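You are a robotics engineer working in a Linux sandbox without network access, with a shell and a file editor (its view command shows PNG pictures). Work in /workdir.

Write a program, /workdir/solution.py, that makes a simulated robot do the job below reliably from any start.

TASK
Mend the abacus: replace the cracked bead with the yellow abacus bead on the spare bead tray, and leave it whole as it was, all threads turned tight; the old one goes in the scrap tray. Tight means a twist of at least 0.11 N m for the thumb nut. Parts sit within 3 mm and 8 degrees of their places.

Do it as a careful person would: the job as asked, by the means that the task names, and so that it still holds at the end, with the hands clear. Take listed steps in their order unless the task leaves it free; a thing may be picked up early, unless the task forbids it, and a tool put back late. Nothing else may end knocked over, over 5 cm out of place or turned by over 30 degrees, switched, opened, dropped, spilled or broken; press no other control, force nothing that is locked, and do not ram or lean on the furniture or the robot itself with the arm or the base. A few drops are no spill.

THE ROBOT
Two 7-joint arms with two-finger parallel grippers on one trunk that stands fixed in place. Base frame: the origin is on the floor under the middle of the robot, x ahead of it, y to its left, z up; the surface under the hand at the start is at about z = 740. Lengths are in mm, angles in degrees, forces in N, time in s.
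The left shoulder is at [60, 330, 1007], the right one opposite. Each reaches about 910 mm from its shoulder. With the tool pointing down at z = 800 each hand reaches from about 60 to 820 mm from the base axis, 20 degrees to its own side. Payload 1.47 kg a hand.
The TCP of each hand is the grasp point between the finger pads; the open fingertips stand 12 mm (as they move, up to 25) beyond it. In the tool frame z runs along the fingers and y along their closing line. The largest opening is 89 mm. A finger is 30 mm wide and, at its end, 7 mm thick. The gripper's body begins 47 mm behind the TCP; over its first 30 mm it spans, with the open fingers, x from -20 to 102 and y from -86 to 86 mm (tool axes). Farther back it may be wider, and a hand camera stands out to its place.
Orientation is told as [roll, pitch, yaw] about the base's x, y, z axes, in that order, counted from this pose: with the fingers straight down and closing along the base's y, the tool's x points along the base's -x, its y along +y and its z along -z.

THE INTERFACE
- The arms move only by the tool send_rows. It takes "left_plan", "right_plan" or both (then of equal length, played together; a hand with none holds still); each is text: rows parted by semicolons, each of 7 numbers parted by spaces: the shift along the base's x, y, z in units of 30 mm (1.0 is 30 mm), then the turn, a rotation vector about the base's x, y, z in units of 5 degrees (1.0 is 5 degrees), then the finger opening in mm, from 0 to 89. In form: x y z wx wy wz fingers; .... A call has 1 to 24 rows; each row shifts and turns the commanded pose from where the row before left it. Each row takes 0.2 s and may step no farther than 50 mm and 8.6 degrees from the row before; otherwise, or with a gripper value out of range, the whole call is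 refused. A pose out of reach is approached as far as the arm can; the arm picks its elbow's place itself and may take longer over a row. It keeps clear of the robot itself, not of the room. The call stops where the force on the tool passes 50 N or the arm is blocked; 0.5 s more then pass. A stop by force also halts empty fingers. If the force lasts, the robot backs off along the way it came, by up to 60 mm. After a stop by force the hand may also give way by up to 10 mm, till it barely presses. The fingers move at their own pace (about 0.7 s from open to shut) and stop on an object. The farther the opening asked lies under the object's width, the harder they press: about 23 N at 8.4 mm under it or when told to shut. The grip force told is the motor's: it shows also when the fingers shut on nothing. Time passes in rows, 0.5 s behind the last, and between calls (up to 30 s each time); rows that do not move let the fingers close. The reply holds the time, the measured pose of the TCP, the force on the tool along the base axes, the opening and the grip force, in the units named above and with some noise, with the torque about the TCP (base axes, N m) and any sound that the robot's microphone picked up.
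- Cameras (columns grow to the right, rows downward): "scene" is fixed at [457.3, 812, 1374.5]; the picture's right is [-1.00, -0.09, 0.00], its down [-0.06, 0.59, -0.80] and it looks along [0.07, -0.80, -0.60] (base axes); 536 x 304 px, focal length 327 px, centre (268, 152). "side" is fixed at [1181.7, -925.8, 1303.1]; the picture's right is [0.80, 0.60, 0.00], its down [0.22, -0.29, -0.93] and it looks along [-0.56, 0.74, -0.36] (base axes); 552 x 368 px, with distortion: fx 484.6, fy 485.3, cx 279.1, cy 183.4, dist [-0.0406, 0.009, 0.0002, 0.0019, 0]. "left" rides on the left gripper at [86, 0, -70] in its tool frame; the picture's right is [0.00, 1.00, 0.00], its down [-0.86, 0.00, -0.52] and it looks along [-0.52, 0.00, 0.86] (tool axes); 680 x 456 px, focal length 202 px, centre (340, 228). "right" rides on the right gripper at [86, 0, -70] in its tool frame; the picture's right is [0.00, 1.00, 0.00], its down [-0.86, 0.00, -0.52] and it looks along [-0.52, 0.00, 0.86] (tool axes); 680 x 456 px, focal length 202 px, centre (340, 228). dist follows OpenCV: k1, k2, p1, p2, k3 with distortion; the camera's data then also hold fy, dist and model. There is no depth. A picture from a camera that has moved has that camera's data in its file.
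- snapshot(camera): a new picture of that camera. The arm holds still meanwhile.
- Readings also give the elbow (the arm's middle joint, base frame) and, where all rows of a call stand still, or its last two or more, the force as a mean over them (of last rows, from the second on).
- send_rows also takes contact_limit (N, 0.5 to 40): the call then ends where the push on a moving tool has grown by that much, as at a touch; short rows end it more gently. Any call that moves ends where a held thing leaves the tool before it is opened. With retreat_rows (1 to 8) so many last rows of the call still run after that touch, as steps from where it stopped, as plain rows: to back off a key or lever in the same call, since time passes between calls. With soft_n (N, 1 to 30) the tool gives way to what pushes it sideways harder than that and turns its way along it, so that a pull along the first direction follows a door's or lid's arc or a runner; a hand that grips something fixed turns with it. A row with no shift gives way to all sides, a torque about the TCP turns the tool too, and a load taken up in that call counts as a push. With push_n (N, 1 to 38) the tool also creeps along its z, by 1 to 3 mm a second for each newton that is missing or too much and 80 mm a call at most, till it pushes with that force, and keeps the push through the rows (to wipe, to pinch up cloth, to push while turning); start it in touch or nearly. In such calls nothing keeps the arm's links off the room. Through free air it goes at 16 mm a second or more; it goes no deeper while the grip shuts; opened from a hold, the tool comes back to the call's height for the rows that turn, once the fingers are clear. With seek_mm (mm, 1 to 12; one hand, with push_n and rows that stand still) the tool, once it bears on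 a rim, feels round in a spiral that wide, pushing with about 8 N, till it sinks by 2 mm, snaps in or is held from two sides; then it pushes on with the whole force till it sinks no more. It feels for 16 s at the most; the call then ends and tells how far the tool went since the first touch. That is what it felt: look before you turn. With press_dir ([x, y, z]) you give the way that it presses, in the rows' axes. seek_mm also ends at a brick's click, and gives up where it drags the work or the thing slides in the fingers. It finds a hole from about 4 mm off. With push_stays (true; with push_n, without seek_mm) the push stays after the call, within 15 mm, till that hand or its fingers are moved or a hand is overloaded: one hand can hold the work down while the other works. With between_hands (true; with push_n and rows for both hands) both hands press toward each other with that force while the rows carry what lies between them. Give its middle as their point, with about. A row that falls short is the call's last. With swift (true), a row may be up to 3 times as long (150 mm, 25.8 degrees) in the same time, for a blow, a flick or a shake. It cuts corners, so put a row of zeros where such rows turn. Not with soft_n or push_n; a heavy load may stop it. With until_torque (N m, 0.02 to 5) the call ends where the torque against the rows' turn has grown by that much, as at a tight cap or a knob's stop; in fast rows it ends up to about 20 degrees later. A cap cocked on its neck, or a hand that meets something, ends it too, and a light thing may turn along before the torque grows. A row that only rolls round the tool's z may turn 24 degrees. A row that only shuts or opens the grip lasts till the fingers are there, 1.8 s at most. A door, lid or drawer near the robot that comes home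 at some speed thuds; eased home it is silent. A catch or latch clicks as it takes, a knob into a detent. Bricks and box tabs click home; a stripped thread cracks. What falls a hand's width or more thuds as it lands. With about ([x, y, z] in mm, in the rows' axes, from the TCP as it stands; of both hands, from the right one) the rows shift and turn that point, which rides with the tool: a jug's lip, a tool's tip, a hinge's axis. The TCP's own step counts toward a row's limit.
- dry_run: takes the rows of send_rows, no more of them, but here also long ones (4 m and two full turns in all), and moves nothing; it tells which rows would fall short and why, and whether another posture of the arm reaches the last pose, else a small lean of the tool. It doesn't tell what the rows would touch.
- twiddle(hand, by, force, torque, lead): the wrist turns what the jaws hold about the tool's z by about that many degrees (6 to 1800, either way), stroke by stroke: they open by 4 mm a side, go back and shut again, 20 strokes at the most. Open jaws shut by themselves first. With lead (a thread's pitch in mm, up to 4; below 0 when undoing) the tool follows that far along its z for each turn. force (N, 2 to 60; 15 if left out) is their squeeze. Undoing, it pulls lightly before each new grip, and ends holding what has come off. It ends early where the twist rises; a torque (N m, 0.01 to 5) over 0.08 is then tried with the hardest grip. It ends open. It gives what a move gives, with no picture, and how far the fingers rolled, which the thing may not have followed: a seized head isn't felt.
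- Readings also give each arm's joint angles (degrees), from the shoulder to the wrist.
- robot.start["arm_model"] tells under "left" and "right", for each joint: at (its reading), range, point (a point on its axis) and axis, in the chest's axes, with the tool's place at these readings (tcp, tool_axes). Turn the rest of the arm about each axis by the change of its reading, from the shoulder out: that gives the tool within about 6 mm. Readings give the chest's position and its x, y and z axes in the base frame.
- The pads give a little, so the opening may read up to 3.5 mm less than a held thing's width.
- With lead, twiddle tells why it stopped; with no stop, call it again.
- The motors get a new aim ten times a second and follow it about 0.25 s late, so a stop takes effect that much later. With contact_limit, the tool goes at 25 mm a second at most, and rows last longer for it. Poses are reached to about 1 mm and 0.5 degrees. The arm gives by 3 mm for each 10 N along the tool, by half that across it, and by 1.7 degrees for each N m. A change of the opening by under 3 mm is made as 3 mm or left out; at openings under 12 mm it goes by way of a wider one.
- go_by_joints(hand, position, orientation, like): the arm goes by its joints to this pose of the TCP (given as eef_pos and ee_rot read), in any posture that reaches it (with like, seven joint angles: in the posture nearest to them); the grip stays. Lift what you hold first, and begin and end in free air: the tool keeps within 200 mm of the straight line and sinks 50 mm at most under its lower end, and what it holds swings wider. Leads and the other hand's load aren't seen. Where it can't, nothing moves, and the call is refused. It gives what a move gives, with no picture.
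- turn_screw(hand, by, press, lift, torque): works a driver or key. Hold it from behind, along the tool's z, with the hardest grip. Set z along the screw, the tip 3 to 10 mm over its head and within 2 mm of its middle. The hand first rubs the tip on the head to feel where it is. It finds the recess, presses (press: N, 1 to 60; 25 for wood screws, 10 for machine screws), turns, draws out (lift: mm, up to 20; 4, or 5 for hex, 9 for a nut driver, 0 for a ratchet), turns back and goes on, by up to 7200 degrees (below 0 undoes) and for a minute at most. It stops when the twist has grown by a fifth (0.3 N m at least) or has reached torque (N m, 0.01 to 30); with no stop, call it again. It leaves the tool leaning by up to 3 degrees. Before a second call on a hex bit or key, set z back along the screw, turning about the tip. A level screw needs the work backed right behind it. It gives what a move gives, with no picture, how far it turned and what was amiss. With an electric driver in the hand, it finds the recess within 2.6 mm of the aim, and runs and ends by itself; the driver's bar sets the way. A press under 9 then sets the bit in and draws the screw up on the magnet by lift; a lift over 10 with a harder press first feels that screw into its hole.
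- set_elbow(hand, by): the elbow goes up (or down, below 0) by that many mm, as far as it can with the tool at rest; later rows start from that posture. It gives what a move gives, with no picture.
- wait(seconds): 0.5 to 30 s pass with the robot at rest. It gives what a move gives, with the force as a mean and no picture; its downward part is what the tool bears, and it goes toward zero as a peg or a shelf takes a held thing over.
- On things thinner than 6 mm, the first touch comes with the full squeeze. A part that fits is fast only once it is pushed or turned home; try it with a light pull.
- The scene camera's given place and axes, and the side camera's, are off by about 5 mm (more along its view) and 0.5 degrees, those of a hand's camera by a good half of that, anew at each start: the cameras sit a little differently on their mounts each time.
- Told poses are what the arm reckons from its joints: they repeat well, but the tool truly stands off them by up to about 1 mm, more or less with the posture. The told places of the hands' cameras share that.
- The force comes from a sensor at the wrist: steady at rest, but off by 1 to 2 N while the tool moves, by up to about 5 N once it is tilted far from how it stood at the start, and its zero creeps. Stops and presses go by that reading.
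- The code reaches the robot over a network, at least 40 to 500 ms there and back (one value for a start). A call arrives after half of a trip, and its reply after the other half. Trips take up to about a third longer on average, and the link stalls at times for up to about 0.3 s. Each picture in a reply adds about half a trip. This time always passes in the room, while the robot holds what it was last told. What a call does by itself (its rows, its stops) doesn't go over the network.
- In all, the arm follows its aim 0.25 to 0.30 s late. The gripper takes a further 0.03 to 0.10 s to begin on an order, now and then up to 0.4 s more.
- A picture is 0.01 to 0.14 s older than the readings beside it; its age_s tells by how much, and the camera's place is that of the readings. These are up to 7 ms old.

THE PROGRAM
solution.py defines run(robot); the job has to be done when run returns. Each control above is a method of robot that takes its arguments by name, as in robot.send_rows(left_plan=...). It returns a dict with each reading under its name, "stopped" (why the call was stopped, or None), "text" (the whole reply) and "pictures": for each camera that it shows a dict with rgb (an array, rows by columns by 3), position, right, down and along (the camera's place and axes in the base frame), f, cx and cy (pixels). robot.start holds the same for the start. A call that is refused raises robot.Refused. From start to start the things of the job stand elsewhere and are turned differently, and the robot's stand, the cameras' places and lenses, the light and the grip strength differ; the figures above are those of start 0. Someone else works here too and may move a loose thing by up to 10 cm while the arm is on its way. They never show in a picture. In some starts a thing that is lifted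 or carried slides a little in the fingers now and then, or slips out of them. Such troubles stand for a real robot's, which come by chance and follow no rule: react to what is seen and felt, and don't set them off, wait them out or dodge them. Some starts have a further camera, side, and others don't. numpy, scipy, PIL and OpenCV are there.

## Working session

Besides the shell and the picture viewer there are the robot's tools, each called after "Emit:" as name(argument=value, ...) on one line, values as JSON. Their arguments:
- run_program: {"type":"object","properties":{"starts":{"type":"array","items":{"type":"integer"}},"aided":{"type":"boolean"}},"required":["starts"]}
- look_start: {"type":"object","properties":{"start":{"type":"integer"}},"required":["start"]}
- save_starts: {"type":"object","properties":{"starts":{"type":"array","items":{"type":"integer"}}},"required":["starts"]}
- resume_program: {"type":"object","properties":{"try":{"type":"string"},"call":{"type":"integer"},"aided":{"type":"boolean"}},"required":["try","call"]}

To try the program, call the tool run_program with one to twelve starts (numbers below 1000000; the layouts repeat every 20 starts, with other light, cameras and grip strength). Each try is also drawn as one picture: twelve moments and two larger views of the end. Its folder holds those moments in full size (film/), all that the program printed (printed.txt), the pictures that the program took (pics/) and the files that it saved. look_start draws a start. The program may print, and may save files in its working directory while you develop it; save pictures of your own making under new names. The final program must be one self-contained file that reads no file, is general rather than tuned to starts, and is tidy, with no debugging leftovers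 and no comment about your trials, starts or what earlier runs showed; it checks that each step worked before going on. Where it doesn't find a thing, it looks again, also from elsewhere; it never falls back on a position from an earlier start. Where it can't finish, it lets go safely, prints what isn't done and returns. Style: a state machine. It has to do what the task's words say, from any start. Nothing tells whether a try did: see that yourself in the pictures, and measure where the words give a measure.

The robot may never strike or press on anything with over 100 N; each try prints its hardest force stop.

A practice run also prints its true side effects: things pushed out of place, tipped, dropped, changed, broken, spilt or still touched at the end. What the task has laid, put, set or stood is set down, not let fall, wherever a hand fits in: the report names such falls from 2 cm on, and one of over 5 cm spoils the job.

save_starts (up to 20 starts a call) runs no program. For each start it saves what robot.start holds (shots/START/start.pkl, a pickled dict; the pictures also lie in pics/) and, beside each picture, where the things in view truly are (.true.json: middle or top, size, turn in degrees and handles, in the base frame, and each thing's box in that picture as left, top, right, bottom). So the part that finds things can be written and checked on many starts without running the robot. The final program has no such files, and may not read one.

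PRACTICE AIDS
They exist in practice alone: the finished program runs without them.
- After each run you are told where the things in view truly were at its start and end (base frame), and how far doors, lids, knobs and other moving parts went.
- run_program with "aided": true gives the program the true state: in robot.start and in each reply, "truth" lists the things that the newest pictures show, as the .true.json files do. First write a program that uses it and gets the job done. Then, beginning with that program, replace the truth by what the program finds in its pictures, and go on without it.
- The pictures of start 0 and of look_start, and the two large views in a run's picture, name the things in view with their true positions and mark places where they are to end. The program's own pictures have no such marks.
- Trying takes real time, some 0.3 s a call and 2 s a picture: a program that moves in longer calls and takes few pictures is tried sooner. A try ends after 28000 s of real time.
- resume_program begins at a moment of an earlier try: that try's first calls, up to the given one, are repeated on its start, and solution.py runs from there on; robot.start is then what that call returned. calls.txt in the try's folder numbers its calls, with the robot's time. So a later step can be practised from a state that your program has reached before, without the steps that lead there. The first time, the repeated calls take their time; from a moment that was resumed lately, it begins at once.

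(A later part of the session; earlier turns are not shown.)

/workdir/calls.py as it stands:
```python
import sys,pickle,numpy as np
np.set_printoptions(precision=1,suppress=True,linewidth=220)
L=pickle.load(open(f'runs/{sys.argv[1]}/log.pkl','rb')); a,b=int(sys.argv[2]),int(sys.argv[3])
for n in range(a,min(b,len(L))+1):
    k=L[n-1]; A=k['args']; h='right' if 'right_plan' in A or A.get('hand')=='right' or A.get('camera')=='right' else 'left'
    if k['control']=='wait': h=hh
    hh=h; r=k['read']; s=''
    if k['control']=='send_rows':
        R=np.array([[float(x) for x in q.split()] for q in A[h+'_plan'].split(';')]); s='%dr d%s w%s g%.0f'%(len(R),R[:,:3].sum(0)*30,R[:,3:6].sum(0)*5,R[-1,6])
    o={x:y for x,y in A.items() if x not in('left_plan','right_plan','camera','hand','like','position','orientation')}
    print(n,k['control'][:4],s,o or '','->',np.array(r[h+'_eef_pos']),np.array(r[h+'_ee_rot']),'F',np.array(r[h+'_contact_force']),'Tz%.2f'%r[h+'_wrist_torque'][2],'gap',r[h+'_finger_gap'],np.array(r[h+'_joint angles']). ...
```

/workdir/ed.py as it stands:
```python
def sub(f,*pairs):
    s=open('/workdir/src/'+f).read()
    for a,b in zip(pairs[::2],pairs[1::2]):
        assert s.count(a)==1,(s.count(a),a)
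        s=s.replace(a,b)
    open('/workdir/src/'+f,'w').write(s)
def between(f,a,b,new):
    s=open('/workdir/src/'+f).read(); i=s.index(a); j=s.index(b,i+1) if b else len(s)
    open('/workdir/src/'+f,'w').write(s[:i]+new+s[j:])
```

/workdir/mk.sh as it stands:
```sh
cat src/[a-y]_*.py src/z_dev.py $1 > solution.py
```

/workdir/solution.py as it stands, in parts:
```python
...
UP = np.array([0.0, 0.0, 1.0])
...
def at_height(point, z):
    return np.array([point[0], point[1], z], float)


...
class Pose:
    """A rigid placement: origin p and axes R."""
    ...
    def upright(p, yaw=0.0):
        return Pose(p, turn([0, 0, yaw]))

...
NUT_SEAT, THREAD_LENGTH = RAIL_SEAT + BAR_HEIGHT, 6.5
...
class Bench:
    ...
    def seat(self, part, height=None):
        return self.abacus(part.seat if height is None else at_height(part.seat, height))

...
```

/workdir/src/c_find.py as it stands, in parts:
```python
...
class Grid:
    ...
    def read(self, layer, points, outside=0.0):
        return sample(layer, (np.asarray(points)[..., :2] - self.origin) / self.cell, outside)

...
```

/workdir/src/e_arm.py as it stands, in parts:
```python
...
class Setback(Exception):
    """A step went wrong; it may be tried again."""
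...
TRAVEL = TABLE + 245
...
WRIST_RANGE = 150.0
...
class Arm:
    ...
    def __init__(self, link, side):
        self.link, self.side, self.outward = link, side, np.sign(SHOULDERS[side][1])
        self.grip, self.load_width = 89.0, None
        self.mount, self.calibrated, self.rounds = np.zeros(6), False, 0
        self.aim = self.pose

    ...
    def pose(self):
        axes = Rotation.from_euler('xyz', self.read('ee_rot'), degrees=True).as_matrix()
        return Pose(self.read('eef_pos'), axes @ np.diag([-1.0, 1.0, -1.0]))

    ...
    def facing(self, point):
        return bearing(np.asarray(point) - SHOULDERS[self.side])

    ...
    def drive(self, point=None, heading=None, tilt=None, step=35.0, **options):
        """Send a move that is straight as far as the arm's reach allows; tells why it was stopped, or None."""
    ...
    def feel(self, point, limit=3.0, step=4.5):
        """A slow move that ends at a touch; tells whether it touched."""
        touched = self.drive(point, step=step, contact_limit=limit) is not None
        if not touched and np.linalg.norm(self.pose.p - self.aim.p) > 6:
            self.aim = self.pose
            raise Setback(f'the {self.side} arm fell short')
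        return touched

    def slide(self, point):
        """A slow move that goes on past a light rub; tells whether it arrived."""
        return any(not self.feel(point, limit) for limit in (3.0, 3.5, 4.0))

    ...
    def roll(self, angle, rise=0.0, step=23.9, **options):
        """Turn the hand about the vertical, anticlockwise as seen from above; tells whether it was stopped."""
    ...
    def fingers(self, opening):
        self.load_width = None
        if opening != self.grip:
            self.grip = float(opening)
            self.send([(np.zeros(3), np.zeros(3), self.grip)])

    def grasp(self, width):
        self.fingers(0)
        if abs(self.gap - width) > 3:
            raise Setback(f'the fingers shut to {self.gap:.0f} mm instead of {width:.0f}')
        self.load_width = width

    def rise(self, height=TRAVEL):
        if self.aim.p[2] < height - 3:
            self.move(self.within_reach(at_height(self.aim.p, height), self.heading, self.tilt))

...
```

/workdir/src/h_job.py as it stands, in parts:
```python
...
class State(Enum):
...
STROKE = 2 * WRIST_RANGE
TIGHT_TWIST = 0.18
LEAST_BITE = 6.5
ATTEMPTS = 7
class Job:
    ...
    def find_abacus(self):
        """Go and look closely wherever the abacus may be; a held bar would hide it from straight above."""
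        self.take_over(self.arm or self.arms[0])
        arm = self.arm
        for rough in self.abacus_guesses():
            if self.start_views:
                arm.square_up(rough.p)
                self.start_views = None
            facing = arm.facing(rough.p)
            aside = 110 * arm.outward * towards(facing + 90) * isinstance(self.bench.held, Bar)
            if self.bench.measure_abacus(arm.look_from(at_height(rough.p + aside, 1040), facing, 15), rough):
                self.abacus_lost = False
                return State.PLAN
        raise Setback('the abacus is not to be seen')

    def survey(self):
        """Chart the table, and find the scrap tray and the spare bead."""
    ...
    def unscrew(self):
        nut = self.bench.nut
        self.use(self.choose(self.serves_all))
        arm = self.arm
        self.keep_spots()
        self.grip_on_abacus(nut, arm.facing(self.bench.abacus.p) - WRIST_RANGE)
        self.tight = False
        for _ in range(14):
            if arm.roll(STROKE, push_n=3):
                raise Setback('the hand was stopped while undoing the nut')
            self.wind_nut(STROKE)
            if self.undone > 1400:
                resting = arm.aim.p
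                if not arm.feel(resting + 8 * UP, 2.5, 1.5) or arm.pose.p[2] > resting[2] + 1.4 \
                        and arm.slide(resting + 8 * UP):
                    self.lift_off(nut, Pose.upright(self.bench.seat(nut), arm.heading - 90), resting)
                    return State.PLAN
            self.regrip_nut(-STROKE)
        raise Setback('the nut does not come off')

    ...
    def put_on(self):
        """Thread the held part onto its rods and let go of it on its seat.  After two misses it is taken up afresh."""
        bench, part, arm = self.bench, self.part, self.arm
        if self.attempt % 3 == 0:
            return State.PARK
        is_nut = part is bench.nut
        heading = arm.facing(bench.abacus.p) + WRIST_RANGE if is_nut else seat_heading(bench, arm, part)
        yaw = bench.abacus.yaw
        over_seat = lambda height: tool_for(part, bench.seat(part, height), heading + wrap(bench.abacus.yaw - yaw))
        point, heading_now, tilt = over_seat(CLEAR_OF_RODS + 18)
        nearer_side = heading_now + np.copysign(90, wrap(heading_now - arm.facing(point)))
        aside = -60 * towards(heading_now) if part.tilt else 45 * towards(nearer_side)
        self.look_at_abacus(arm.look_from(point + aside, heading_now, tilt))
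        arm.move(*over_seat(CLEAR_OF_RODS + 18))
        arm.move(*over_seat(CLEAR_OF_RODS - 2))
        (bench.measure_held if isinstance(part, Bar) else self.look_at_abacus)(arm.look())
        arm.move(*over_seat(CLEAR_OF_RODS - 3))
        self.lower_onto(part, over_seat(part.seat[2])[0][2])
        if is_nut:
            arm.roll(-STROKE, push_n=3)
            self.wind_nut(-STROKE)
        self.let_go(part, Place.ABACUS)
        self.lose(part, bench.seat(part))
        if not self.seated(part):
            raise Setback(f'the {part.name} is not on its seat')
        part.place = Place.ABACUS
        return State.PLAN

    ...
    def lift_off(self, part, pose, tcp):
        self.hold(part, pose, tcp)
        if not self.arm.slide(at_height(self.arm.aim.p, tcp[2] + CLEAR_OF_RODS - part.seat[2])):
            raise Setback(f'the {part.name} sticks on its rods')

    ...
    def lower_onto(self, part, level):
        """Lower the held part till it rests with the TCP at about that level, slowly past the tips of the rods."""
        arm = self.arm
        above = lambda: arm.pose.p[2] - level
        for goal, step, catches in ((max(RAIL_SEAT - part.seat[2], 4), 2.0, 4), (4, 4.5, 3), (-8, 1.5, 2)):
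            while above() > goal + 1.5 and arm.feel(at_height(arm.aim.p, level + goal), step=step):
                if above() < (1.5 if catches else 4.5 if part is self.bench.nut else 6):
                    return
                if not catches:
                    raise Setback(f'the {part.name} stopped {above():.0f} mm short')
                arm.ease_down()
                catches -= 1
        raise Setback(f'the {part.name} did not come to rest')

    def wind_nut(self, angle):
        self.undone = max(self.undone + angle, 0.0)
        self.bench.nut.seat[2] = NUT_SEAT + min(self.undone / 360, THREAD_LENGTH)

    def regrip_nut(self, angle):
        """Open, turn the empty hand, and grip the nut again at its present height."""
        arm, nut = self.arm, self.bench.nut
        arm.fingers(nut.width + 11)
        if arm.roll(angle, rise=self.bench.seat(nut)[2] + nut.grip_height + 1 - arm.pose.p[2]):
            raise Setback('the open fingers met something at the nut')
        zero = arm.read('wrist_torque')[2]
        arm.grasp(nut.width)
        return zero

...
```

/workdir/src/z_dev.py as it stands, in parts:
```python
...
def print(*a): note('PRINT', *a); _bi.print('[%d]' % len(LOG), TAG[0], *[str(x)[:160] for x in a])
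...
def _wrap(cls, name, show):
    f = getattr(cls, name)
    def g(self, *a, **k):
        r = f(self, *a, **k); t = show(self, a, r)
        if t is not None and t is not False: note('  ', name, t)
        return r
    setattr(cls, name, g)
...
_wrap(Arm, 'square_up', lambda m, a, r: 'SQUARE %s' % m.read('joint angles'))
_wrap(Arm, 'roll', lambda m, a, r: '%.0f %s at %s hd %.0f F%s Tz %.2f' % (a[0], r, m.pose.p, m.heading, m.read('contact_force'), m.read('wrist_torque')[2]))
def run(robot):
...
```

Emit:
run_program(starts=[62,72,68])

```text
start 62: the program ran to its end; ended at 800 s after 537 calls; force stops 0; side effects: none; picture: runs/017_start62/film.png
truly, at the start (base frame, mm): abacus base middle [570.0, -96.0, 830.0], turned -130.0 degrees; blue abacus bead middle [602.0, -58.0, 773.0], turned -130.0 degrees; blue abacus bead middle [602.0, -58.0, 791.0], turned -130.0 degrees; blue abacus bead middle [602.0, -58.0, 809.0], turned -130.0 degrees; blue abacus bead middle [602.0, -58.0, 827.0], turned -130.0 degrees; yellow abacus bead middle [570.0, -96.0, 773.0], turned -130.0 degrees; yellow abacus bead middle [570.0, -96.0, 791.0], turned -130.0 degrees; yellow abacus bead middle [570.0, -96.0, 809.0], turned -130.0 degrees; yellow abacus bead middle [617.0, 203.0, 753.0], turned -98.0 degrees; green abacus bead middle [537.0, -134.0, 773.0], turned -130.0 degrees; green abacus bead middle [537.0, -134.0, 791.0], turned -130.0 degrees; green abacus bead middle [537.0, -134.0, 809.0], turned -130.0 degrees; green abacus bead middle [537.0, -134.0, 827.0], turned -130.0 degrees; abacus beam middle [570.0, -96.0, 860.0], turned -130.0 degrees; red abacus bead middle [602.0, -58.0, 875.0], turned -130.0 degrees; red abacus bead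 middle [570.0, -96.0, 875.0], turned -130.0 degrees
truly, at the end (base frame, mm): abacus base middle [570.0, -97.0, 830.0], turned -131.0 degrees; blue abacus bead middle [602.0, -59.0, 773.0], turned -131.0 degrees; blue abacus bead middle [602.0, -59.0, 791.0], turned -131.0 degrees; blue abacus bead middle [602.0, -59.0, 809.0], turned -131.0 degrees; blue abacus bead middle [602.0, -59.0, 827.0], turned -131.0 degrees; yellow abacus bead middle [570.0, -97.0, 773.0], turned -131.0 degrees; yellow abacus bead middle [570.0, -97.0, 791.0], turned -131.0 degrees; yellow abacus bead middle [570.0, -97.0, 809.0], turned -131.0 degrees; yellow abacus bead middle [570.0, -97.0, 827.0], turned 177.0 degrees; green abacus bead middle [537.0, -134.0, 773.0], turned -131.0 degrees; green abacus bead middle [537.0, -134.0, 791.0], turned -131.0 degrees; green abacus bead middle [537.0, -134.0, 809.0], turned -131.0 degrees; green abacus bead middle [537.0, -135.0, 827.0], turned -131.0 degrees; abacus beam middle [570.0, -97.0, 860.0], turned -131.0 degrees; red abacus bead middle [602.0, -59.0, 875.0], turned -130.0 degrees; red abacus bead middle [570.0, -97.0, 875.0], turned -130.0 degrees
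[537] check:thumb nut The abacus is mended: the spare bead is on, the nut is tight and the cracked bead is in the scrap tray.
calls 537 clock 799.9 wall 2047

start 72: the program ran to its end; ended at 821 s after 537 calls; force stops 0; side effects: none; picture: runs/017_start72/film.png
truly, at the start (base frame, mm): abacus base middle [593.0, -35.0, 830.0], turned -110.0 degrees; blue abacus bead middle [610.0, 12.0, 773.0], turned -110.0 degrees; blue abacus bead middle [610.0, 12.0, 791.0], turned -110.0 degrees; blue abacus bead middle [610.0, 12.0, 809.0], turned -110.0 degrees; blue abacus bead middle [610.0, 12.0, 827.0], turned -110.0 degrees; yellow abacus bead middle [593.0, -35.0, 773.0], turned -110.0 degrees; yellow abacus bead middle [593.0, -35.0, 791.0], turned -110.0 degrees; yellow abacus bead middle [593.0, -35.0, 809.0], turned -110.0 degrees; yellow abacus bead middle [575.0, 329.0, 753.0], turned -85.0 degrees; green abacus bead middle [576.0, -82.0, 773.0], turned -110.0 degrees; green abacus bead middle [576.0, -82.0, 791.0], turned -110.0 degrees; green abacus bead middle [576.0, -82.0, 809.0], turned -110.0 degrees; green abacus bead middle [576.0, -82.0, 827.0], turned -110.0 degrees; abacus beam middle [593.0, -35.0, 860.0], turned -110.0 degrees; red abacus bead middle [610.0, 12.0, 875.0], turned -110.0 degrees; red abacus bead middle [593.0, -35.0, 875.0], turned -110.0 degrees
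truly, at the end (base frame, mm): abacus base middle [592.0, -35.0, 830.0], turned -111.0 degrees; blue abacus bead middle [610.0, 12.0, 773.0], turned -110.0 degrees; blue abacus bead middle [610.0, 12.0, 791.0], turned -110.0 degrees; blue abacus bead middle [610.0, 12.0, 809.0], turned -110.0 degrees; blue abacus bead middle [610.0, 12.0, 827.0], turned -110.0 degrees; yellow abacus bead middle [592.0, -35.0, 773.0], turned -111.0 degrees; yellow abacus bead middle [592.0, -35.0, 791.0], turned -111.0 degrees; yellow abacus bead middle [592.0, -35.0, 809.0], turned -111.0 degrees; yellow abacus bead middle [592.0, -35.0, 827.0], turned -141.0 degrees; green abacus bead middle [574.0, -82.0, 773.0], turned -111.0 degrees; green abacus bead middle [574.0, -82.0, 791.0], turned -111.0 degrees; green abacus bead middle [574.0, -82.0, 809.0], turned -111.0 degrees; green abacus bead middle [574.0, -82.0, 827.0], turned -111.0 degrees; abacus beam middle [592.0, -35.0, 860.0], turned -111.0 degrees; red abacus bead middle [610.0, 11.0, 875.0], turned -111.0 degrees; red abacus bead middle [592.0, -35.0, 875.0], turned -112.0 degrees
[537] check:thumb nut The abacus is mended: the spare bead is on, the nut is tight and the cracked bead is in the scrap tray.
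calls 537 clock 821.2 wall 2141

start 68: the program ran to its end; ended at 834 s after 554 calls; force stops 0; side effects: none; picture: runs/017_start68/film.png
truly, at the start (base frame, mm): abacus base middle [573.0, 40.0, 830.0], turned -118.0 degrees; blue abacus bead middle [596.0, 84.0, 773.0], turned -118.0 degrees; blue abacus bead middle [596.0, 84.0, 791.0], turned -118.0 degrees; blue abacus bead middle [596.0, 84.0, 809.0], turned -118.0 degrees; blue abacus bead middle [596.0, 84.0, 827.0], turned -118.0 degrees; yellow abacus bead middle [573.0, 40.0, 773.0], turned -118.0 degrees; yellow abacus bead middle [573.0, 40.0, 791.0], turned -118.0 degrees; yellow abacus bead middle [573.0, 40.0, 809.0], turned -118.0 degrees; yellow abacus bead middle [576.0, 379.0, 753.0], turned -63.0 degrees; green abacus bead middle [549.0, -4.0, 773.0], turned -118.0 degrees; green abacus bead middle [549.0, -4.0, 791.0], turned -118.0 degrees; green abacus bead middle [549.0, -4.0, 809.0], turned -118.0 degrees; green abacus bead middle [549.0, -4.0, 827.0], turned -118.0 degrees; abacus beam middle [573.0, 40.0, 860.0], turned -118.0 degrees; red abacus bead middle [596.0, 84.0, 875.0], turned -118.0 degrees; red abacus bead middle [573.0, 40.0, 875.0], turned -118.0 degrees
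truly, at the end (base frame, mm): abacus base middle [573.0, 40.0, 830.0], turned -118.0 degrees; blue abacus bead middle [596.0, 84.0, 773.0], turned -118.0 degrees; blue abacus bead middle [596.0, 84.0, 791.0], turned -118.0 degrees; blue abacus bead middle [596.0, 84.0, 809.0], turned -118.0 degrees; blue abacus bead middle [596.0, 84.0, 827.0], turned -119.0 degrees; yellow abacus bead middle [573.0, 40.0, 773.0], turned -118.0 degrees; yellow abacus bead middle [573.0, 40.0, 791.0], turned -118.0 degrees; yellow abacus bead middle [573.0, 40.0, 809.0], turned -118.0 degrees; yellow abacus bead middle [572.0, 40.0, 827.0], turned -92.0 degrees; green abacus bead middle [549.0, -5.0, 773.0], turned -118.0 degrees; green abacus bead middle [549.0, -5.0, 791.0], turned -118.0 degrees; green abacus bead middle [549.0, -5.0, 809.0], turned -118.0 degrees; green abacus bead middle [549.0, -5.0, 827.0], turned -118.0 degrees; abacus beam middle [573.0, 40.0, 860.0], turned -118.0 degrees; red abacus bead middle [596.0, 84.0, 875.0], turned -117.0 degrees; red abacus bead middle [573.0, 40.0, 875.0], turned -119.0 degrees
[99] unscrew:thumb nut unscrew: the nut does not come off
[554] check:thumb nut The abacus is mended: the spare bead is on, the nut is tight and the cracked bead is in the scrap tray.
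calls 554 clock 834.3 wall 2450
```

```bash
cd /workdir; for s in 62 72 68; do echo == $s; grep -E "OFFSET|EASE|lower_onto|== put_on|SQUARE" runs/017_start$s/notes.txt | cut -c1-130; done
```

```text
== 62
[2 6s]    square_up SQUARE [40.  27.9 -0.4 62.4  0.2 89.6 -0.2]
[26 45s]    square_up SQUARE [40.3 28.3 -1.  61.6  0.5 90.2 -0.3]
[198 316s]    square_up SQUARE [25.1 11.1 -0.3 86.4 -0.1 82.9  0.1]
[220 349s]    square_up SQUARE [ 42.2   4.8 -10.4  94.5   0.8  80.7  -0.5]
[239 376s]    square_up SQUARE [  9.3   8.  -12.7  90.4   2.1  81.9  -1.4]
[262 407s] == put_on:spare bead right wall 853
[270 415s] OFFSET [ 1.2 -1.3  0. ] hd -40.868749616634304
[273 419s]    ease_down EASE at [564.8 -92.8 940. ] rot [ -0.1  34.9 139.6] F[-1.   0.7  0.6]
[275 422s]    ease_down EASE at [563.7 -93.1 936.8] rot [ -0.3  35.  139.6] F[1.4 0.9 0.6]
[277 425s]    ease_down EASE at [564.3 -92.8 919.8] rot [  0.3  34.6 139.8] F[0.1 0.4 0.3]
[279 431s]    lower_onto off 1.2883498689075168 F[ 0.1 -0.4  0.6]
[288 444s]    square_up SQUARE [38.3 27.6  2.2 62.9 -0.9 89.4  0.3]
[301 460s] == put_on:beam left wall 966
[309 469s] OFFSET [ 1.  -1.5  0. ] hd 49.52163396572973
[312 473s]    ease_down EASE at [569.9 -96.3 945.3] rot [  -0.1    0.  -130.9] F[-1.   1.1  4.3]
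[315 480s]    lower_onto off -0.05088682599728145 F[-0.3  0.9  0.2]
[334 500s] == put_on:third red bead left wall 1055
[342 510s] OFFSET [1.7 0.5 0. ] hd -130.72230706441218
[345 515s]    ease_down EASE at [ 537.3 -133.4  923.9] rot [ 0.2 -0.2 49.5] F[-1.8  0.3  3.8]
[347 518s]    ease_down EASE at [ 536.5 -133.6  908.5] rot [ 0.3 -0.3 49.6] F[ 0.7 -0.6  0.7]
[349 522s]    lower_onto off 0.845621573185781 F[0.1 0.3 0.9]
[367 542s] == put_on:second red bead left wall 1141
[375 550s] OFFSET [-1.2  1.3  0. ] hd 49.53721927418199
[379 558s]    lower_onto off 1.4258045304004554 F[ 1.9 -0.4  0.8]
[397 578s] == put_on:first red bead left wall 1232
[405 587s] OFFSET [ 0.5 -1.7  0. ] hd 49.56645931555448
[408 592s]    ease_down EASE at [602.5 -58.  923.4] rot [   0.1    0.2 -129.9] F[-0.3  2.2  3.5]
[410 596s]    ease_down EASE at [602.5 -57.8 904.8] rot [   0.    0. -130.] F[0.4 0.8 0.7]
[412 599s]    lower_onto off 0.8597659395744586 F[-0.1  0.3  0.9]
[431 620s] == put_on:top rail left wall 1343
[439 629s] OFFSET [-1.6 -0.8  0. ] hd 49.54744241184958
[442 634s]    ease_down EASE at [568.9 -96.2 931.8] rot [  -0.1    0.2 -131. ] F[1.  0.7 0.1]
[444 638s]    lower_onto off -0.30303143999776694 F[0.9 0.4 0.9]
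[463 664s] == put_on:thumb nut left wall 1442
[471 673s] OFFSET [1.3 1.2 0. ] hd 110.0767666804771
[475 679s]    ease_down EASE at [570.4 -95.2 947.3] rot [ -0.1  -0.1 -69.4] F[-1.  -0.5  4.7]
[477 682s]    ease_down EASE at [570.  -94.9 947. ] rot [  0.1  -0.2 -69.5] F[-1.4 -0.4  5. ]
[478 683s]    lower_onto off 3.4554207776010344 F[-0.5  0.2  0.1]
== 72
[3 8s]    square_up SQUARE [36.3 28.  -2.7 62.3  1.2 89.7 -0.7]
[27 46s]    square_up SQUARE [36.6 28.1 -3.6 62.2  1.6 89.8 -0.8]
[199 332s]    square_up SQUARE [29.8 21.4 -0.8 72.1  0.1 86.6 -0.1]
[221 367s]    square_up SQUARE [38.3 10.9 -4.1 86.5  0.5 82.6 -0.6]
[260 423s] == put_on:spare bead right wall 982
[268 432s] OFFSET [ 1.2 -1.3  0. ] hd -21.097726551877642
[271 436s]    ease_down EASE at [587.  -32.9 949.2] rot [ -0.2  35.2 159.3] F[-1.7  0.   5.7]
[273 439s]    ease_down EASE at [586.7 -32.7 942.2] rot [  0.3  34.8 159.6] F[-0.6  0.1  0.5]
[276 447s]    ease_down EASE at [586.5 -32.8 848.1] rot [ -0.1  35.1 159.4] F[-2.3 -0.3  4.3]
[278 450s]    ease_down EASE at [586.6 -32.8 847.9] rot [ -0.1  35.1 159.5] F[-0.9  0.2  4.1]
[280 453s]    ease_down EASE at [586.5 -32.9 847.9] rot [ -0.1  35.1 159.4] F[-0.6  0.5  4.1]
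[281 454s]    lower_onto off 1.5636097758647338 F[-0.4  0.2  1.6]
[290 467s]    square_up SQUARE [34.4 27.9  0.5 62.5 -0.2 89.6  0.2]
[303 483s] == put_on:beam left wall 1164
[311 492s] OFFSET [ 1.  -1.5  0. ] hd -111.10558278216355
[314 497s]    ease_down EASE at [592.1 -36.  945.4] rot [-0.3 -0.2 68.4] F[-0.8  1.6  4.1]
[316 500s]    ease_down EASE at [591.  -35.  938.8] rot [ 0.   0.3 68.4] F[ 0.8  0.8 -0.2]
[319 506s]    lower_onto off -1.008640868262205 F[-0.1 -0.1  0.7]
[338 528s] == put_on:third red bead left wall 1275
[346 538s] OFFSET [1.7 0.5 0. ] hd -111.74764946923648
[349 543s]    ease_down EASE at [574.  -80.8 915.2] rot [ 0.   0.4 68.9] F[-1.3 -1.9 -0.3]
[351 547s]    ease_down EASE at [574.3 -80.9 888.5] rot [ 0.   0.3 69. ] F[ 0.  -0.1  0. ]
[353 549s]    lower_onto off 0.47360623093527465 F[-0.2 -0.1  0.3]
[371 571s] == put_on:second red bead left wall 1368
[379 582s] OFFSET [-1.2  1.3  0. ] hd -111.35118023561432
[382 587s]    ease_down EASE at [591.5 -34.4 918.5] rot [ 0.   0.7 68.9] F[ 0.6 -1.5  0. ]
[385 592s]    lower_onto off -0.40977656493123504 F[0.2 0.1 0.5]
[403 613s] == put_on:first red bead left wall 1462
[411 623s] OFFSET [ 0.5 -1.7  0. ] hd -111.62211239414921
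[414 629s]    ease_down EASE at [610.   11.4 909.3] rot [ 0.   0.2 68.9] F[ 0.2 -0.2 -0.4]
[416 633s]    lower_onto off 0.25151183498041974 F[ 0.2 -0.2  0. ]
[435 655s] == put_on:top rail left wall 1528
[443 665s] OFFSET [-1.6 -0.8  0. ] hd -111.0134447163415
[446 670s]    ease_down EASE at [591.4 -34.7 938.3] rot [ 0.  -0.5 68.4] F[ 2.   1.6 -0.2]
[448 673s]    ease_down EASE at [592.1 -34.4 927.9] rot [ 0.  -0.3 68.6] F[ 1.5 -0.3 -1. ]
[449 675s]    lower_onto off -1.8192603655164703 F[ 0.6 -0.3  0.3]
[468 697s] == put_on:thumb nut left wall 1639
[476 708s] OFFSET [1.3 1.2 0. ] hd 115.50669174064238
[480 714s]    ease_down EASE at [592.3 -34.4 946.8] rot [ -0.1  -0.3 -64.1] F[-1.9  0.   4.5]
[481 715s]    lower_onto off 0.7143344608373354 F[-1.6  0.1 -1.2]
== 68
[2 7s]    square_up SQUARE [29.1 16.4  0.8 79.2 -0.4 84.4  0.3]
[25 43s]    square_up SQUARE [30.8 16.9 -1.8 78.4  0.5 84.8 -0.5]
[282 458s] == put_on:spare bead left wall 1245
[290 468s] OFFSET [-1.6 -0.8  0. ] hd -28.30195943589788
[293 473s]    ease_down EASE at [567.7  40.8 926.9] rot [ -0.4  34.7 151. ] F[-0.1  1.1 -0.2]
[295 478s]    lower_onto off 1.2403470232160316 F[-0.4  0.9  0.3]
[315 501s] == put_on:beam left wall 1354
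[323 511s] OFFSET [-1.3 -1.3  0. ] hd -118.02986725741923
[326 515s]    ease_down EASE at [571.6  38.8 938.6] rot [-0.1 -0.3 61.4] F[-0.3  1.5  0.7]
[329 522s]    lower_onto off -0.2922085418346114 F[-0.7  0.7  1.1]
[348 543s] == put_on:third red bead left wall 1442
[356 553s] OFFSET [1.6 0.9 0. ] hd -118.48148232800483
[359 559s]    ease_down EASE at [549.7  -4.4 919.4] rot [ 0.3  0.  62. ] F[-2.9 -0.8  1.6]
[362 563s]    ease_down EASE at [549.7  -4.4 904.7] rot [ 0.2 -0.1 62.1] F[-0.9 -0.2  0.6]
[364 566s]    lower_onto off -0.18677117778884167 F[-0.8  0.   1.4]
[382 586s] == put_on:second red bead left wall 1546
[390 596s] OFFSET [ 1.7 -0.5  0. ] hd -118.54999847237585
[393 600s]    ease_down EASE at [574.1  38.3 936.4] rot [-0.1  0.1 60.8] F[-1.7  0.5  4.4]
[395 603s]    ease_down EASE at [573.8  38.3 935.9] rot [-0.1  0.1 60.9] F[-1.9  1.   5.3]
[397 606s]    ease_down EASE at [573.2  39.1 927.6] rot [ 0.   0.1 60.8] F[-0.9  0.5  0.8]
[399 609s]    ease_down EASE at [572.6  39.4 921.8] rot [ 0.   0.1 60.8] F[-0.8 -0.2  0.4]
[402 614s]    lower_onto off 0.4366449912826056 F[-1.1  0.1  1.4]
[420 636s] == put_on:first red bead left wall 1684
[428 645s] OFFSET [ 1.4 -1.2  0. ] hd 61.63762519667114
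[431 650s]    ease_down EASE at [597.8  83.3 922.4] rot [   0.     0.4 -117.6] F[-2.   2.2  4.1]
[434 655s]    lower_onto off 1.1154470164020722 F[-1.4  2.3  0.7]
[453 674s] == put_on:top rail left wall 1804
[461 684s] OFFSET [-1.8 -0.2  0. ] hd -118.07715066264578
[464 690s]    ease_down EASE at [572.2  38.6 929.1] rot [-0.1 -0.6 62.3] F[ 0.6 -0.4  2. ]
[465 691s]    lower_onto off -0.37203909220284004 F[-0.4  0.2  1.1]
[484 711s] == put_on:thumb nut left wall 1901
[492 721s] OFFSET [1.8 0.2 0. ] hd 120.28227009476464
[496 726s]    ease_down EASE at [574.   38.6 947.2] rot [  0.2   0.3 -60.4] F[-1.4  0.2  4.6]
[498 729s]    ease_down EASE at [573.7  38.6 946.8] rot [  0.2   0.1 -60.4] F[-1.5  0.2  4.4]
[499 731s]    lower_onto off 1.9463230542176007 F[-1.3  0.9  0.3]
```

```bash
cd /workdir; python3 calls.py 017_start68 30 112 | grep -v "g39" | cut -c1-170
```

```text
30 send 1r d[ 0.2  0.3 -1.8] w[-0.1 -0.  -0. ] g44  -> [571.4  37.  963.1] [0.2 0.1 0.4] F [-0.3  0.  -0.1] Tz0.00 gap 44.0  
31 send 6r d[  0.3   0.5 -22.6] w[0. 0. 0.] g44 {'contact_limit': 3.0} -> [571.5  38.1 940.6] [0.2 0.1 0.4] F [-0.3 -0.1  0.3] Tz0.01 gap 44.0  
32 snap   -> [571.5  38.1 940.6] [0.2 0.1 0.4] F [-0.3 -0.1  0.3] Tz0.01 gap 44.0  
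33 send 1r d[0. 0. 0.] w[0. 0. 0.] g0  -> [571.6  38.6 941. ] [0.2 0.  0.4] F [-0.6  1.6  0.6] Tz0.04 gap 27.5  
34 send 13r d[0. 0. 0.] w[  0.   0. 300.] g0 {'push_n': 3} -> [572.   39.3 941.6] [  0.2  -0.1 -59.5] F [-1.1  3.   3.5] Tz-0.02 gap 27.5  
37 send 1r d[0. 0. 0.] w[0. 0. 0.] g0  -> [571.5  38.5 941.3] [0.2 0.  0.5] F [-1.   2.   0.4] Tz0.00 gap 27.5  
38 send 13r d[0. 0. 0.] w[  0.   0. 300.] g0 {'push_n': 3} -> [571.7  39.5 941.8] [  0.2   0.  -59.5] F [-0.9  2.2  3. ] Tz0.01 gap 27.5  
41 send 1r d[0. 0. 0.] w[0. 0. 0.] g0  -> [571.6  38.7 944.6] [ 0.1 -0.1  0.1] F [-0.7  2.3  0.5] Tz0.00 gap 27.5  
42 send 13r d[0. 0. 0.] w[  0.   0. 300.] g0 {'push_n': 3} -> [572.2  39.5 945.2] [  0.    0.  -59.3] F [-1.2  3.   3.8] Tz-0.01 gap 27.5  
45 send 1r d[0. 0. 0.] w[0. 0. 0.] g0  -> [572.1  39.1 942.8] [ 0.  -0.1  0.4] F [-0.3  2.6  0.9] Tz0.01 gap 27.5  
46 send 13r d[0. 0. 0.] w[  0.   0. 300.] g0 {'push_n': 3} -> [571.9  39.6 943.2] [  0.1   0.  -59.8] F [-0.1  3.   3.2] Tz-0.03 gap 27.5  
49 send 1r d[0. 0. 0.] w[0. 0. 0.] g0  -> [572.1  39.2 943.2] [ 0.  -0.3  0.2] F [-0.4  2.6  0.7] Tz0.00 gap 27.5  
50 send 13r d[0. 0. 0.] w[  0.   0. 300.] g0 {'push_n': 3} -> [572.   39.7 943.8] [  0.1   0.2 -59.5] F [-1.1  3.5  4.7] Tz-0.02 gap 27.5  
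51 send 6r d[0. 0. 8.] w[0. 0. 0.] g0 {'contact_limit': 2.5} -> [572.1  39.7 943.8] [  0.    0.2 -59.3] F [-0.7  2.4  0.9] Tz0.02 gap 27.5  stopped in row 3 (left hand): 
54 send 1r d[0. 0. 0.] w[0. 0. 0.] g0  -> [571.8  39.2 946.3] [-0.1 -0.1  0.3] F [-0.6  2.6  0.7] Tz0.01 gap 27.5  
55 send 13r d[0. 0. 0.] w[  0.   0. 300.] g0 {'push_n': 3} -> [572.5  39.7 946.9] [  0.    0.2 -59.5] F [-1.2  3.7  4.9] Tz-0.02 gap 27.5  
56 send 6r d[0. 0. 8.] w[0. 0. 0.] g0 {'contact_limit': 2.5} -> [572.   39.9 946.8] [  0.1   0.3 -59.1] F [0.9 2.5 0.4] Tz-0.01 gap 27.5  stopped in row 4 (left hand): th
59 send 1r d[0. 0. 0.] w[0. 0. 0.] g0  -> [571.5  39.2 946.6] [ 0.1 -0.1  0.4] F [-0.8  2.4  0.6] Tz0.00 gap 27.5  
60 send 13r d[0. 0. 0.] w[  0.   0. 300.] g0 {'push_n': 3} -> [572.5  40.3 947.5] [  0.    0.3 -59.5] F [-0.4  4.7  3.1] Tz-0.03 gap 27.5  
61 send 6r d[0. 0. 8.] w[0. 0. 0.] g0 {'contact_limit': 2.5} -> [572.1  40.2 947.5] [  0.    0.3 -59.3] F [-0.2  3.2  0. ] Tz0.00 gap 27.5  stopped in row 5 (left hand): 
64 send 1r d[0. 0. 0.] w[0. 0. 0.] g0  -> [571.8  39.2 948.3] [-0.1 -0.2  0.1] F [-0.6  2.3  0.7] Tz-0.02 gap 27.5  
65 send 13r d[0. 0. 0.] w[  0.   0. 300.] g0 {'push_n': 3} -> [572.5  39.2 948.4] [  0.2   0.1 -59.7] F [-0.4  3.7  3.1] Tz0.00 gap 27.5  
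66 send 6r d[0. 0. 8.] w[0. 0. 0.] g0 {'contact_limit': 2.5} -> [571.8  39.3 949. ] [  0.4   0.4 -59.3] F [-0.2  2.7  0.2] Tz0.00 gap 27.5  stopped in row 6 (left hand): 
69 send 1r d[0. 0. 0.] w[0. 0. 0.] g0  -> [571.4  38.8 947.6] [0.2 0.1 0.2] F [-0.5  1.7  0.2] Tz-0.01 gap 27.5  
70 send 13r d[0. 0. 0.] w[  0.   0. 300.] g0 {'push_n': 3} -> [572.3  39.5 947.6] [  0.2   0.2 -59.2] F [-0.7  3.7  3.8] Tz0.00 gap 27.5  
71 send 6r d[0. 0. 8.] w[0. 0. 0.] g0 {'contact_limit': 2.5} -> [571.9  39.6 947.5] [  0.2   0.5 -59.1] F [-0.3  2.7  0.3] Tz-0.01 gap 27.5  stopped in row 4 (left hand):
74 send 1r d[0. 0. 0.] w[0. 0. 0.] g0  -> [571.6  38.5 949.3] [ 0.2 -0.1  0.5] F [-1.   1.9  1.3] Tz0.00 gap 27.5  
75 send 13r d[0. 0. 0.] w[  0.   0. 300.] g0 {'push_n': 3} -> [571.6  39.9 949.3] [  0.1   0.2 -59.3] F [-0.7  2.6  3.1] Tz0.00 gap 27.5  
76 send 6r d[0. 0. 8.] w[0. 0. 0.] g0 {'contact_limit': 2.5} -> [571.9  39.7 949.3] [  0.1   0.3 -59.6] F [-0.6  2.7  1.1] Tz-0.01 gap 27.5  stopped in row 3 (left hand):
79 send 1r d[0. 0. 0.] w[0. 0. 0.] g0  -> [571.9  38.6 949.4] [ 0.  -0.1  0.2] F [-0.7  2.2  0.4] Tz0.01 gap 28.0  
80 send 13r d[0. 0. 0.] w[  0.   0. 300.] g0 {'push_n': 3} -> [571.8  39.  949.2] [  0.2   0.2 -59.3] F [-0.4  3.4  2.3] Tz0.00 gap 28.0  
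81 send 6r d[0. 0. 8.] w[0. 0. 0.] g0 {'contact_limit': 2.5} -> [571.6  39.  949.5] [  0.4   0.4 -59.4] F [0.4 1.  0.2] Tz0.00 gap 28.0  stopped in row 4 (left hand): the
84 send 1r d[0. 0. 0.] w[0. 0. 0.] g0  -> [571.6  38.6 948.3] [ 0.2 -0.1  0.3] F [-0.4  1.3  0.3] Tz-0.01 gap 27.5  
85 send 13r d[0. 0. 0.] w[  0.   0. 300.] g0 {'push_n': 3} -> [571.8  39.3 948. ] [ -0.1   0.1 -59.5] F [0.  2.9 3.2] Tz-0.01 gap 27.5  
86 send 6r d[0. 0. 8.] w[0. 0. 0.] g0 {'contact_limit': 2.5} -> [571.8  39.2 948.1] [  0.    0.2 -59.3] F [-0.3  2.7  1.5] Tz0.00 gap 27.5  stopped in row 4 (left hand): 
89 send 1r d[0. 0. 0.] w[0. 0. 0.] g0  -> [571.3  38.5 949.2] [0.1 0.  0.3] F [-1.   1.9  0.5] Tz0.00 gap 27.5  
90 send 13r d[0. 0. 0.] w[  0.   0. 300.] g0 {'push_n': 3} -> [572.1  39.4 949.1] [  0.2   0.1 -59.4] F [-0.8  3.1  3.8] Tz-0.01 gap 27.5  
91 send 6r d[0. 0. 8.] w[0. 0. 0.] g0 {'contact_limit': 2.5} -> [571.9  39.4 949.1] [  0.2   0.2 -59.3] F [-0.4  2.5  0.4] Tz0.00 gap 27.5  stopped in row 4 (left hand): 
94 send 1r d[0. 0. 0.] w[0. 0. 0.] g0  -> [571.2  38.5 949.2] [0.2 0.  0.2] F [-0.9  1.3  0. ] Tz0.01 gap 27.5  
95 send 13r d[0. 0. 0.] w[  0.   0. 300.] g0 {'push_n': 3} -> [572.   39.7 948.9] [  0.1   0.1 -59.5] F [-1.1  2.8  3.5] Tz0.00 gap 27.5  
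96 send 6r d[0. 0. 8.] w[0. 0. 0.] g0 {'contact_limit': 2.5} -> [572.1  39.5 949. ] [  0.1   0.2 -59.6] F [-0.5  2.7  0.6] Tz0.01 gap 27.5  stopped in row 4 (left hand): 
99 send 1r d[0. 0. 0.] w[0. 0. 0.] g0  -> [571.6  38.7 948.9] [0.1 0.1 0. ] F [-0.2  1.4  0.2] Tz0.00 gap 27.5  
100 send 1r d[0. 0. 0.] w[0. 0. 0.] g44  -> [571.5  38.2 949.1] [0.1 0.1 0. ] F [-0.3  0.2  0. ] Tz-0.01 gap 44.0  
101 send 3r d[ 0.   0.  12.9] w[0. 0. 0.] g44 {'contact_limit': 3.0} -> [571.2  38.1 961.2] [0.1 0.1 0. ] F [-0.4  0.2 -0.3] Tz0.00 gap 44.0  
102 send 1r d[ 0.  0. 23.] w[0. 0. 0.] g44  -> [571.6  38.3 984.1] [0.1 0.1 0.1] F [-0.3  0.2  0.1] Tz0.00 gap 44.0  
103 send 1r d[0.9 0.5 8. ] w[-0.1 -0.1  0.4] g44  -> [572.4  38.4 993.1] [0.1 0.1 0.5] F [-0.3 -0.1  0.2] Tz0.00 gap 44.0  
104 snap   -> [572.4  38.4 993.1] [0.1 0.1 0.5] F [-0.3 -0.1  0.2] Tz0.00 gap 44.0  
105 send 1r d[  0.3  -0.1 -20.1] w[-0.  -0.   0.3] g44  -> [572.5  38.6 973.4] [0.  0.  1.1] F [-0.3 -0.1  0.3] Tz0.00 gap 44.0  
106 snap   -> [572.5  38.6 973.4] [0.  0.  1.1] F [-0.3 -0.1  0.3] Tz0.00 gap 44.0  
107 send 1r d[ 0.1  0.1 -2.4] w[ 0.   0.  -0.1] g44  -> [572.4  38.7 970.2] [0. 0. 1.] F [-0.3  0.   0.3] Tz0.00 gap 44.0  
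108 send 6r d[  0.1  -0.  -22.9] w[0. 0. 0.] g44 {'contact_limit': 3.0} -> [573.2  38.5 947.3] [0.1 0.1 1. ] F [-0.3  0.   0.3] Tz0.00 gap 44.0  
109 snap   -> [573.2  38.5 947.3] [0.1 0.1 1. ] F [-0.3  0.   0.3] Tz0.00 gap 44.0  
110 send 1r d[0. 0. 0.] w[0. 0. 0.] g0  -> [573.4  38.5 948. ] [0. 0. 1.] F [-0.4  0.3  0.3] Tz0.00 gap 27.5  
111 send 13r d[0. 0. 0.] w[  0.   0. 300.] g0 {'push_n': 3} -> [573.   38.1 947.8] [  0.   -0.2 -59. ] F [-1.   0.9  3.6] Tz-0.01 gap 27.5  
112 send 6r d[0. 0. 8.] w[0. 0. 0.] g0 {'contact_limit': 2.5} -> [573.5  38.4 954.1] [  0.   -0.2 -59. ] F [-0.4  0.1  0. ] Tz-0.01 gap 27.5  
```

```bash
cd /workdir; cat > t22.py <<'E'
import re,glob
for d in sorted(glob.glob('runs/01[257]_*')):
    T=open(d+'/notes.txt').read()
    if '== pick_up:thumb nut' not in T: continue
    T=T[T.index('== pick_up:thumb nut'):]
    ih=[m.split()[-1] for m in re.findall(r'measure_held \[([^\]]*)\]',T)]
    z=re.findall(r'feel True to \[[^\]]*\] at \[[^\]]* (9\d\d\.\d*) *\]',T)
    off=re.findall(r'lower_onto off (\[[^\]]*\]|\S+)',T)
    r=re.findall(r'roll -300 \w+ at \[[^\]]* (9\d\d\.\d*) *\]',T)
    print(d[5:],'ih',' '.join(ih),'| touch',' '.join(z[:5]),'| off',[o[-6:-1] if o[0]=='[' else o[:4] for o in off],'| rolls',' '.join(r))
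E
python3 t22.py
```

```text
012_start40 ih 27.6 27.7 28.1 28.6 28.1 | touch 946.8 943.7 | off ['  0.3'] | rolls 943. 945.8 941.7 945. 944.5 943.5 939.2 941.9 941.9 940.2 939.9
012_start41 ih 25.7 26. 25.8 | touch 942. | off ['  0.3'] | rolls 941.3 945.8 943.7 946.2 945.1 944.1 942.7 941.4 941.4
012_start43 ih 27.2 28.2 27.4 | touch 943.9 | off ['  0.2'] | rolls 943.2 945.8 946.4 944.9 944.7 944. 939.7 942.7 941.3 941.1
012_start44 ih 26.5 26.7 26.6 25.7 26.3 27.1 26.5 | touch 946.7 946.9 945.9 | off ['  2.9'] | rolls 942.2 945.9 944.9 945.6 942.9 942.1 942.5 940.7
012_start46 ih 26.7 27.4 27.1 | touch 942.6 | off [' -0.2'] | rolls 941.7 945.3 944.8 943.6 944. 943.1 940.8 942.2 940.7
012_start47 ih 26.3 26.5 26.4 27.6 26.9 26.8 26.4 | touch 946.7 946.4 943.1 | off ['  0.4'] | rolls 942.4 946. 946.1 944.1 944.5 942.6 942.6 942.4 941.2 941.2
012_start50 ih 26.7 27. 26.7 | touch 945.3 | off ['  2.9'] | rolls 941.4 945.3 943. 944.6 944.2 939.8 938.8 943.2 941.5 940.3 940. 939.7 940.5
012_start53 ih 26.4 26.9 26.4 | touch 945.3 | off ['3 2.3'] | rolls 942.1 946.7 944.2 945. 944.4 944.2 941.1 942.2 940.4
012_start55 ih 27.1 28. 28.1 | touch 943. | off [' -1.6'] | rolls 942. 946.2 944.9 944. 943. 942.8 941.9 941.8 940.7 941. 941. 940.7 940.2
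015_start63 ih 25.7 25.4 25.2 | touch 945.5 945.7 951.4 | off ['4 4.2'] | rolls 941.5 945.2 945.5 945.7 944.9 943.1 942.6 942.8
015_start65 ih 26.1 26.4 26.3 | touch 947.8 947.9 | off ['2 4.1'] | rolls 946.9 946.6 947.1 946.2 945.5 944.2 944.1 940.8 941.7
015_start68 ih 26.2 26.3 26.4 | touch 944.7 941.9 | off ['  0.7'] | rolls 940.8 945.9 946. 944.8 943.8 942.1 942.2 941.6
015_start69 ih 26.8 26.9 26.5 | touch 946.7 946.5 | off ['1 3.8'] | rolls 942.6 947.1 946.1 945.1 943.9 943.6 943.1 941.6
015_start71 ih 26.1 25.5 25.6 | touch 945.8 946. | off ['  4. '] | rolls 941.8 945. 943.9 943.8 945. 943.9 943. 939.9
015_start74 ih 27.1 27.1 27.1 | touch 947.9 947.5 | off ['  3.8'] | rolls 943.3 946. 944.7 945.1 944.1 943.4 943.1 943.1
015_start77 ih 26.1 26.1 26.1 | touch 946. 946.1 | off ['  3.7'] | rolls 941.7 946.1 945.8 945.1 944.2 943.5 943. 942.8
015_start78 ih 27.2 24.7 26.4 26.9 29.6 33.2 32.9 | touch 947.6 947.8 951.2 950.5 950.9 | off ['  0.9'] | rolls 949.7 945.6 946.9 945.1 944.5 943.4 940.7 942.9
015_start79 ih 26.1 26.2 25.9 | touch 946.4 946. | off ['  4. '] | rolls 942.3 945. 943.2 945.7 942. 941.6 942.1 941.9
017_start62 ih 26.9 27. 26.6 | touch 947.4 946.7 946.4 | off ['3.45'] | rolls 942.7 946.3 944.2 945.6 945.3 942.2 941.6 941.3
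017_start68 ih 26.6 26.6 28.1 | touch 947.3 946.9 946.2 | off ['1.94'] | rolls 942.9 946.7 948.3 947.9 949.3 948.8 949. 948.5
017_start72 ih 27. 27.5 27.4 | touch 946.8 943.9 | off ['0.71'] | rolls 942.7 945.5 945.9 944.7 943.8 943.1 942. 941.6
```

```bash
cd /workdir; cat > /tmp/p3.py <<'E'
from ed import *
sub('e_arm.py', '''        self.grip, self.load_width = 89.0, None
''', '''        self.grip, self.load_width, self.unloaded = 89.0, None, np.zeros(3)
''', '''    def grasp(self, width):
''', '''    def grasp(self, width):
        self.unloaded = self.read('contact_force')
''', '''    def rise(self, height=TRAVEL):''', '''    def relax(self):
        """Yield to the sideways pull of a fixed thing in the fingers."""
        pull = at_height(self.read('contact_force') - self.unloaded, 0)
        if np.linalg.norm(pull) > 1.2:
            self.drive(self.aim.p + 0.3 * pull)

    def rise(self, height=TRAVEL):''')
between('h_job.py', '''            if self.undone > 1400:''', '''            self.regrip_nut(-STROKE)''', '''            arm.relax()
            resting = arm.pose.p
            if self.undone > THREAD_ANGLE / 2 and self.nut_lifts():
                self.lift_off(nut, Pose.upright(self.bench.seat(nut), arm.heading - 90), resting)
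                return State.PLAN
''')
sub('h_job.py', '''TIGHT_TWIST = 0.18
''', '''THREAD_ANGLE = 360 * THREAD_LENGTH
TIGHT_TWIST = 0.18
''', '''        self.undone = max(self.undone + angle, 0.0)
        self.bench.nut.seat[2] = NUT_SEAT + min(self.undone / 360, THREAD_LENGTH)
''', '''        self.undone = np.clip(self.undone + angle, 0.0, THREAD_ANGLE)
        self.bench.nut.seat[2] = NUT_SEAT + self.undone / 360

    def nut_lifts(self):
        """Whether the gripped nut follows a light pull; one that should be free is coaxed past a rub."""
        arm, resting = self.arm, self.arm.pose.p
        if not arm.feel(resting + 8 * UP, 2.5, 1.5):
            return True
        return (arm.pose.p[2] > resting[2] + 1.4 or self.undone == THREAD_ANGLE) and arm.slide(resting + 8 * UP)
''', '''            arm.roll(-STROKE, push_n=3)
            self.wind_nut(-STROKE)
''', '''            self.start_nut()
''', '''    def regrip_nut(self, angle):''', '''    def start_nut(self):
        """Give the nut its first turn, and make sure that the thread has caught it."""
        self.arm.roll(-STROKE, push_n=3)
        self.arm.relax()
        self.wind_nut(-STROKE)
        if self.nut_lifts():
            self.wind_nut(STROKE)
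            raise Setback('the thread has not caught the nut')

    def regrip_nut(self, angle):''', '''(1.5 if catches else 4.5 if part is self.bench.nut else 6)''', '''(2 if catches else 6)''',
'''                return State.PLAN
            self.regrip_nut(arm.facing(arm.aim.p) + WRIST_RANGE - arm.heading)
''', '''                return State.PLAN
            arm.relax()
            self.regrip_nut(arm.facing(arm.aim.p) + WRIST_RANGE - arm.heading)
''')
sub('z_dev.py', '''_wrap(Arm, 'roll',''', '''_wrap(Job, 'nut_lifts', lambda j, a, r: 'LIFTS %s undone %.0f' % (r, j.undone))
_wrap(Arm, 'roll',''')
E
PYTHONPATH=. python3 /tmp/p3.py; sed -n '/def unscrew/,/def take_off/p' src/h_job.py; sh mk.sh x0.py; python3 -c "import ast;ast.parse(open('solution.py').read())"
```

```text
    def unscrew(self):
        nut = self.bench.nut
        self.use(self.choose(self.serves_all))
        arm = self.arm
        self.keep_spots()
        self.grip_on_abacus(nut, arm.facing(self.bench.abacus.p) - WRIST_RANGE)
        self.tight = False
        for _ in range(14):
            if arm.roll(STROKE, push_n=3):
                raise Setback('the hand was stopped while undoing the nut')
            self.wind_nut(STROKE)
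            arm.relax()
            resting = arm.pose.p
            if self.undone > THREAD_ANGLE / 2 and self.nut_lifts():
                self.lift_off(nut, Pose.upright(self.bench.seat(nut), arm.heading - 90), resting)
                return State.PLAN
            self.regrip_nut(-STROKE)
        raise Setback('the nut does not come off')

    def take_off(self):
```

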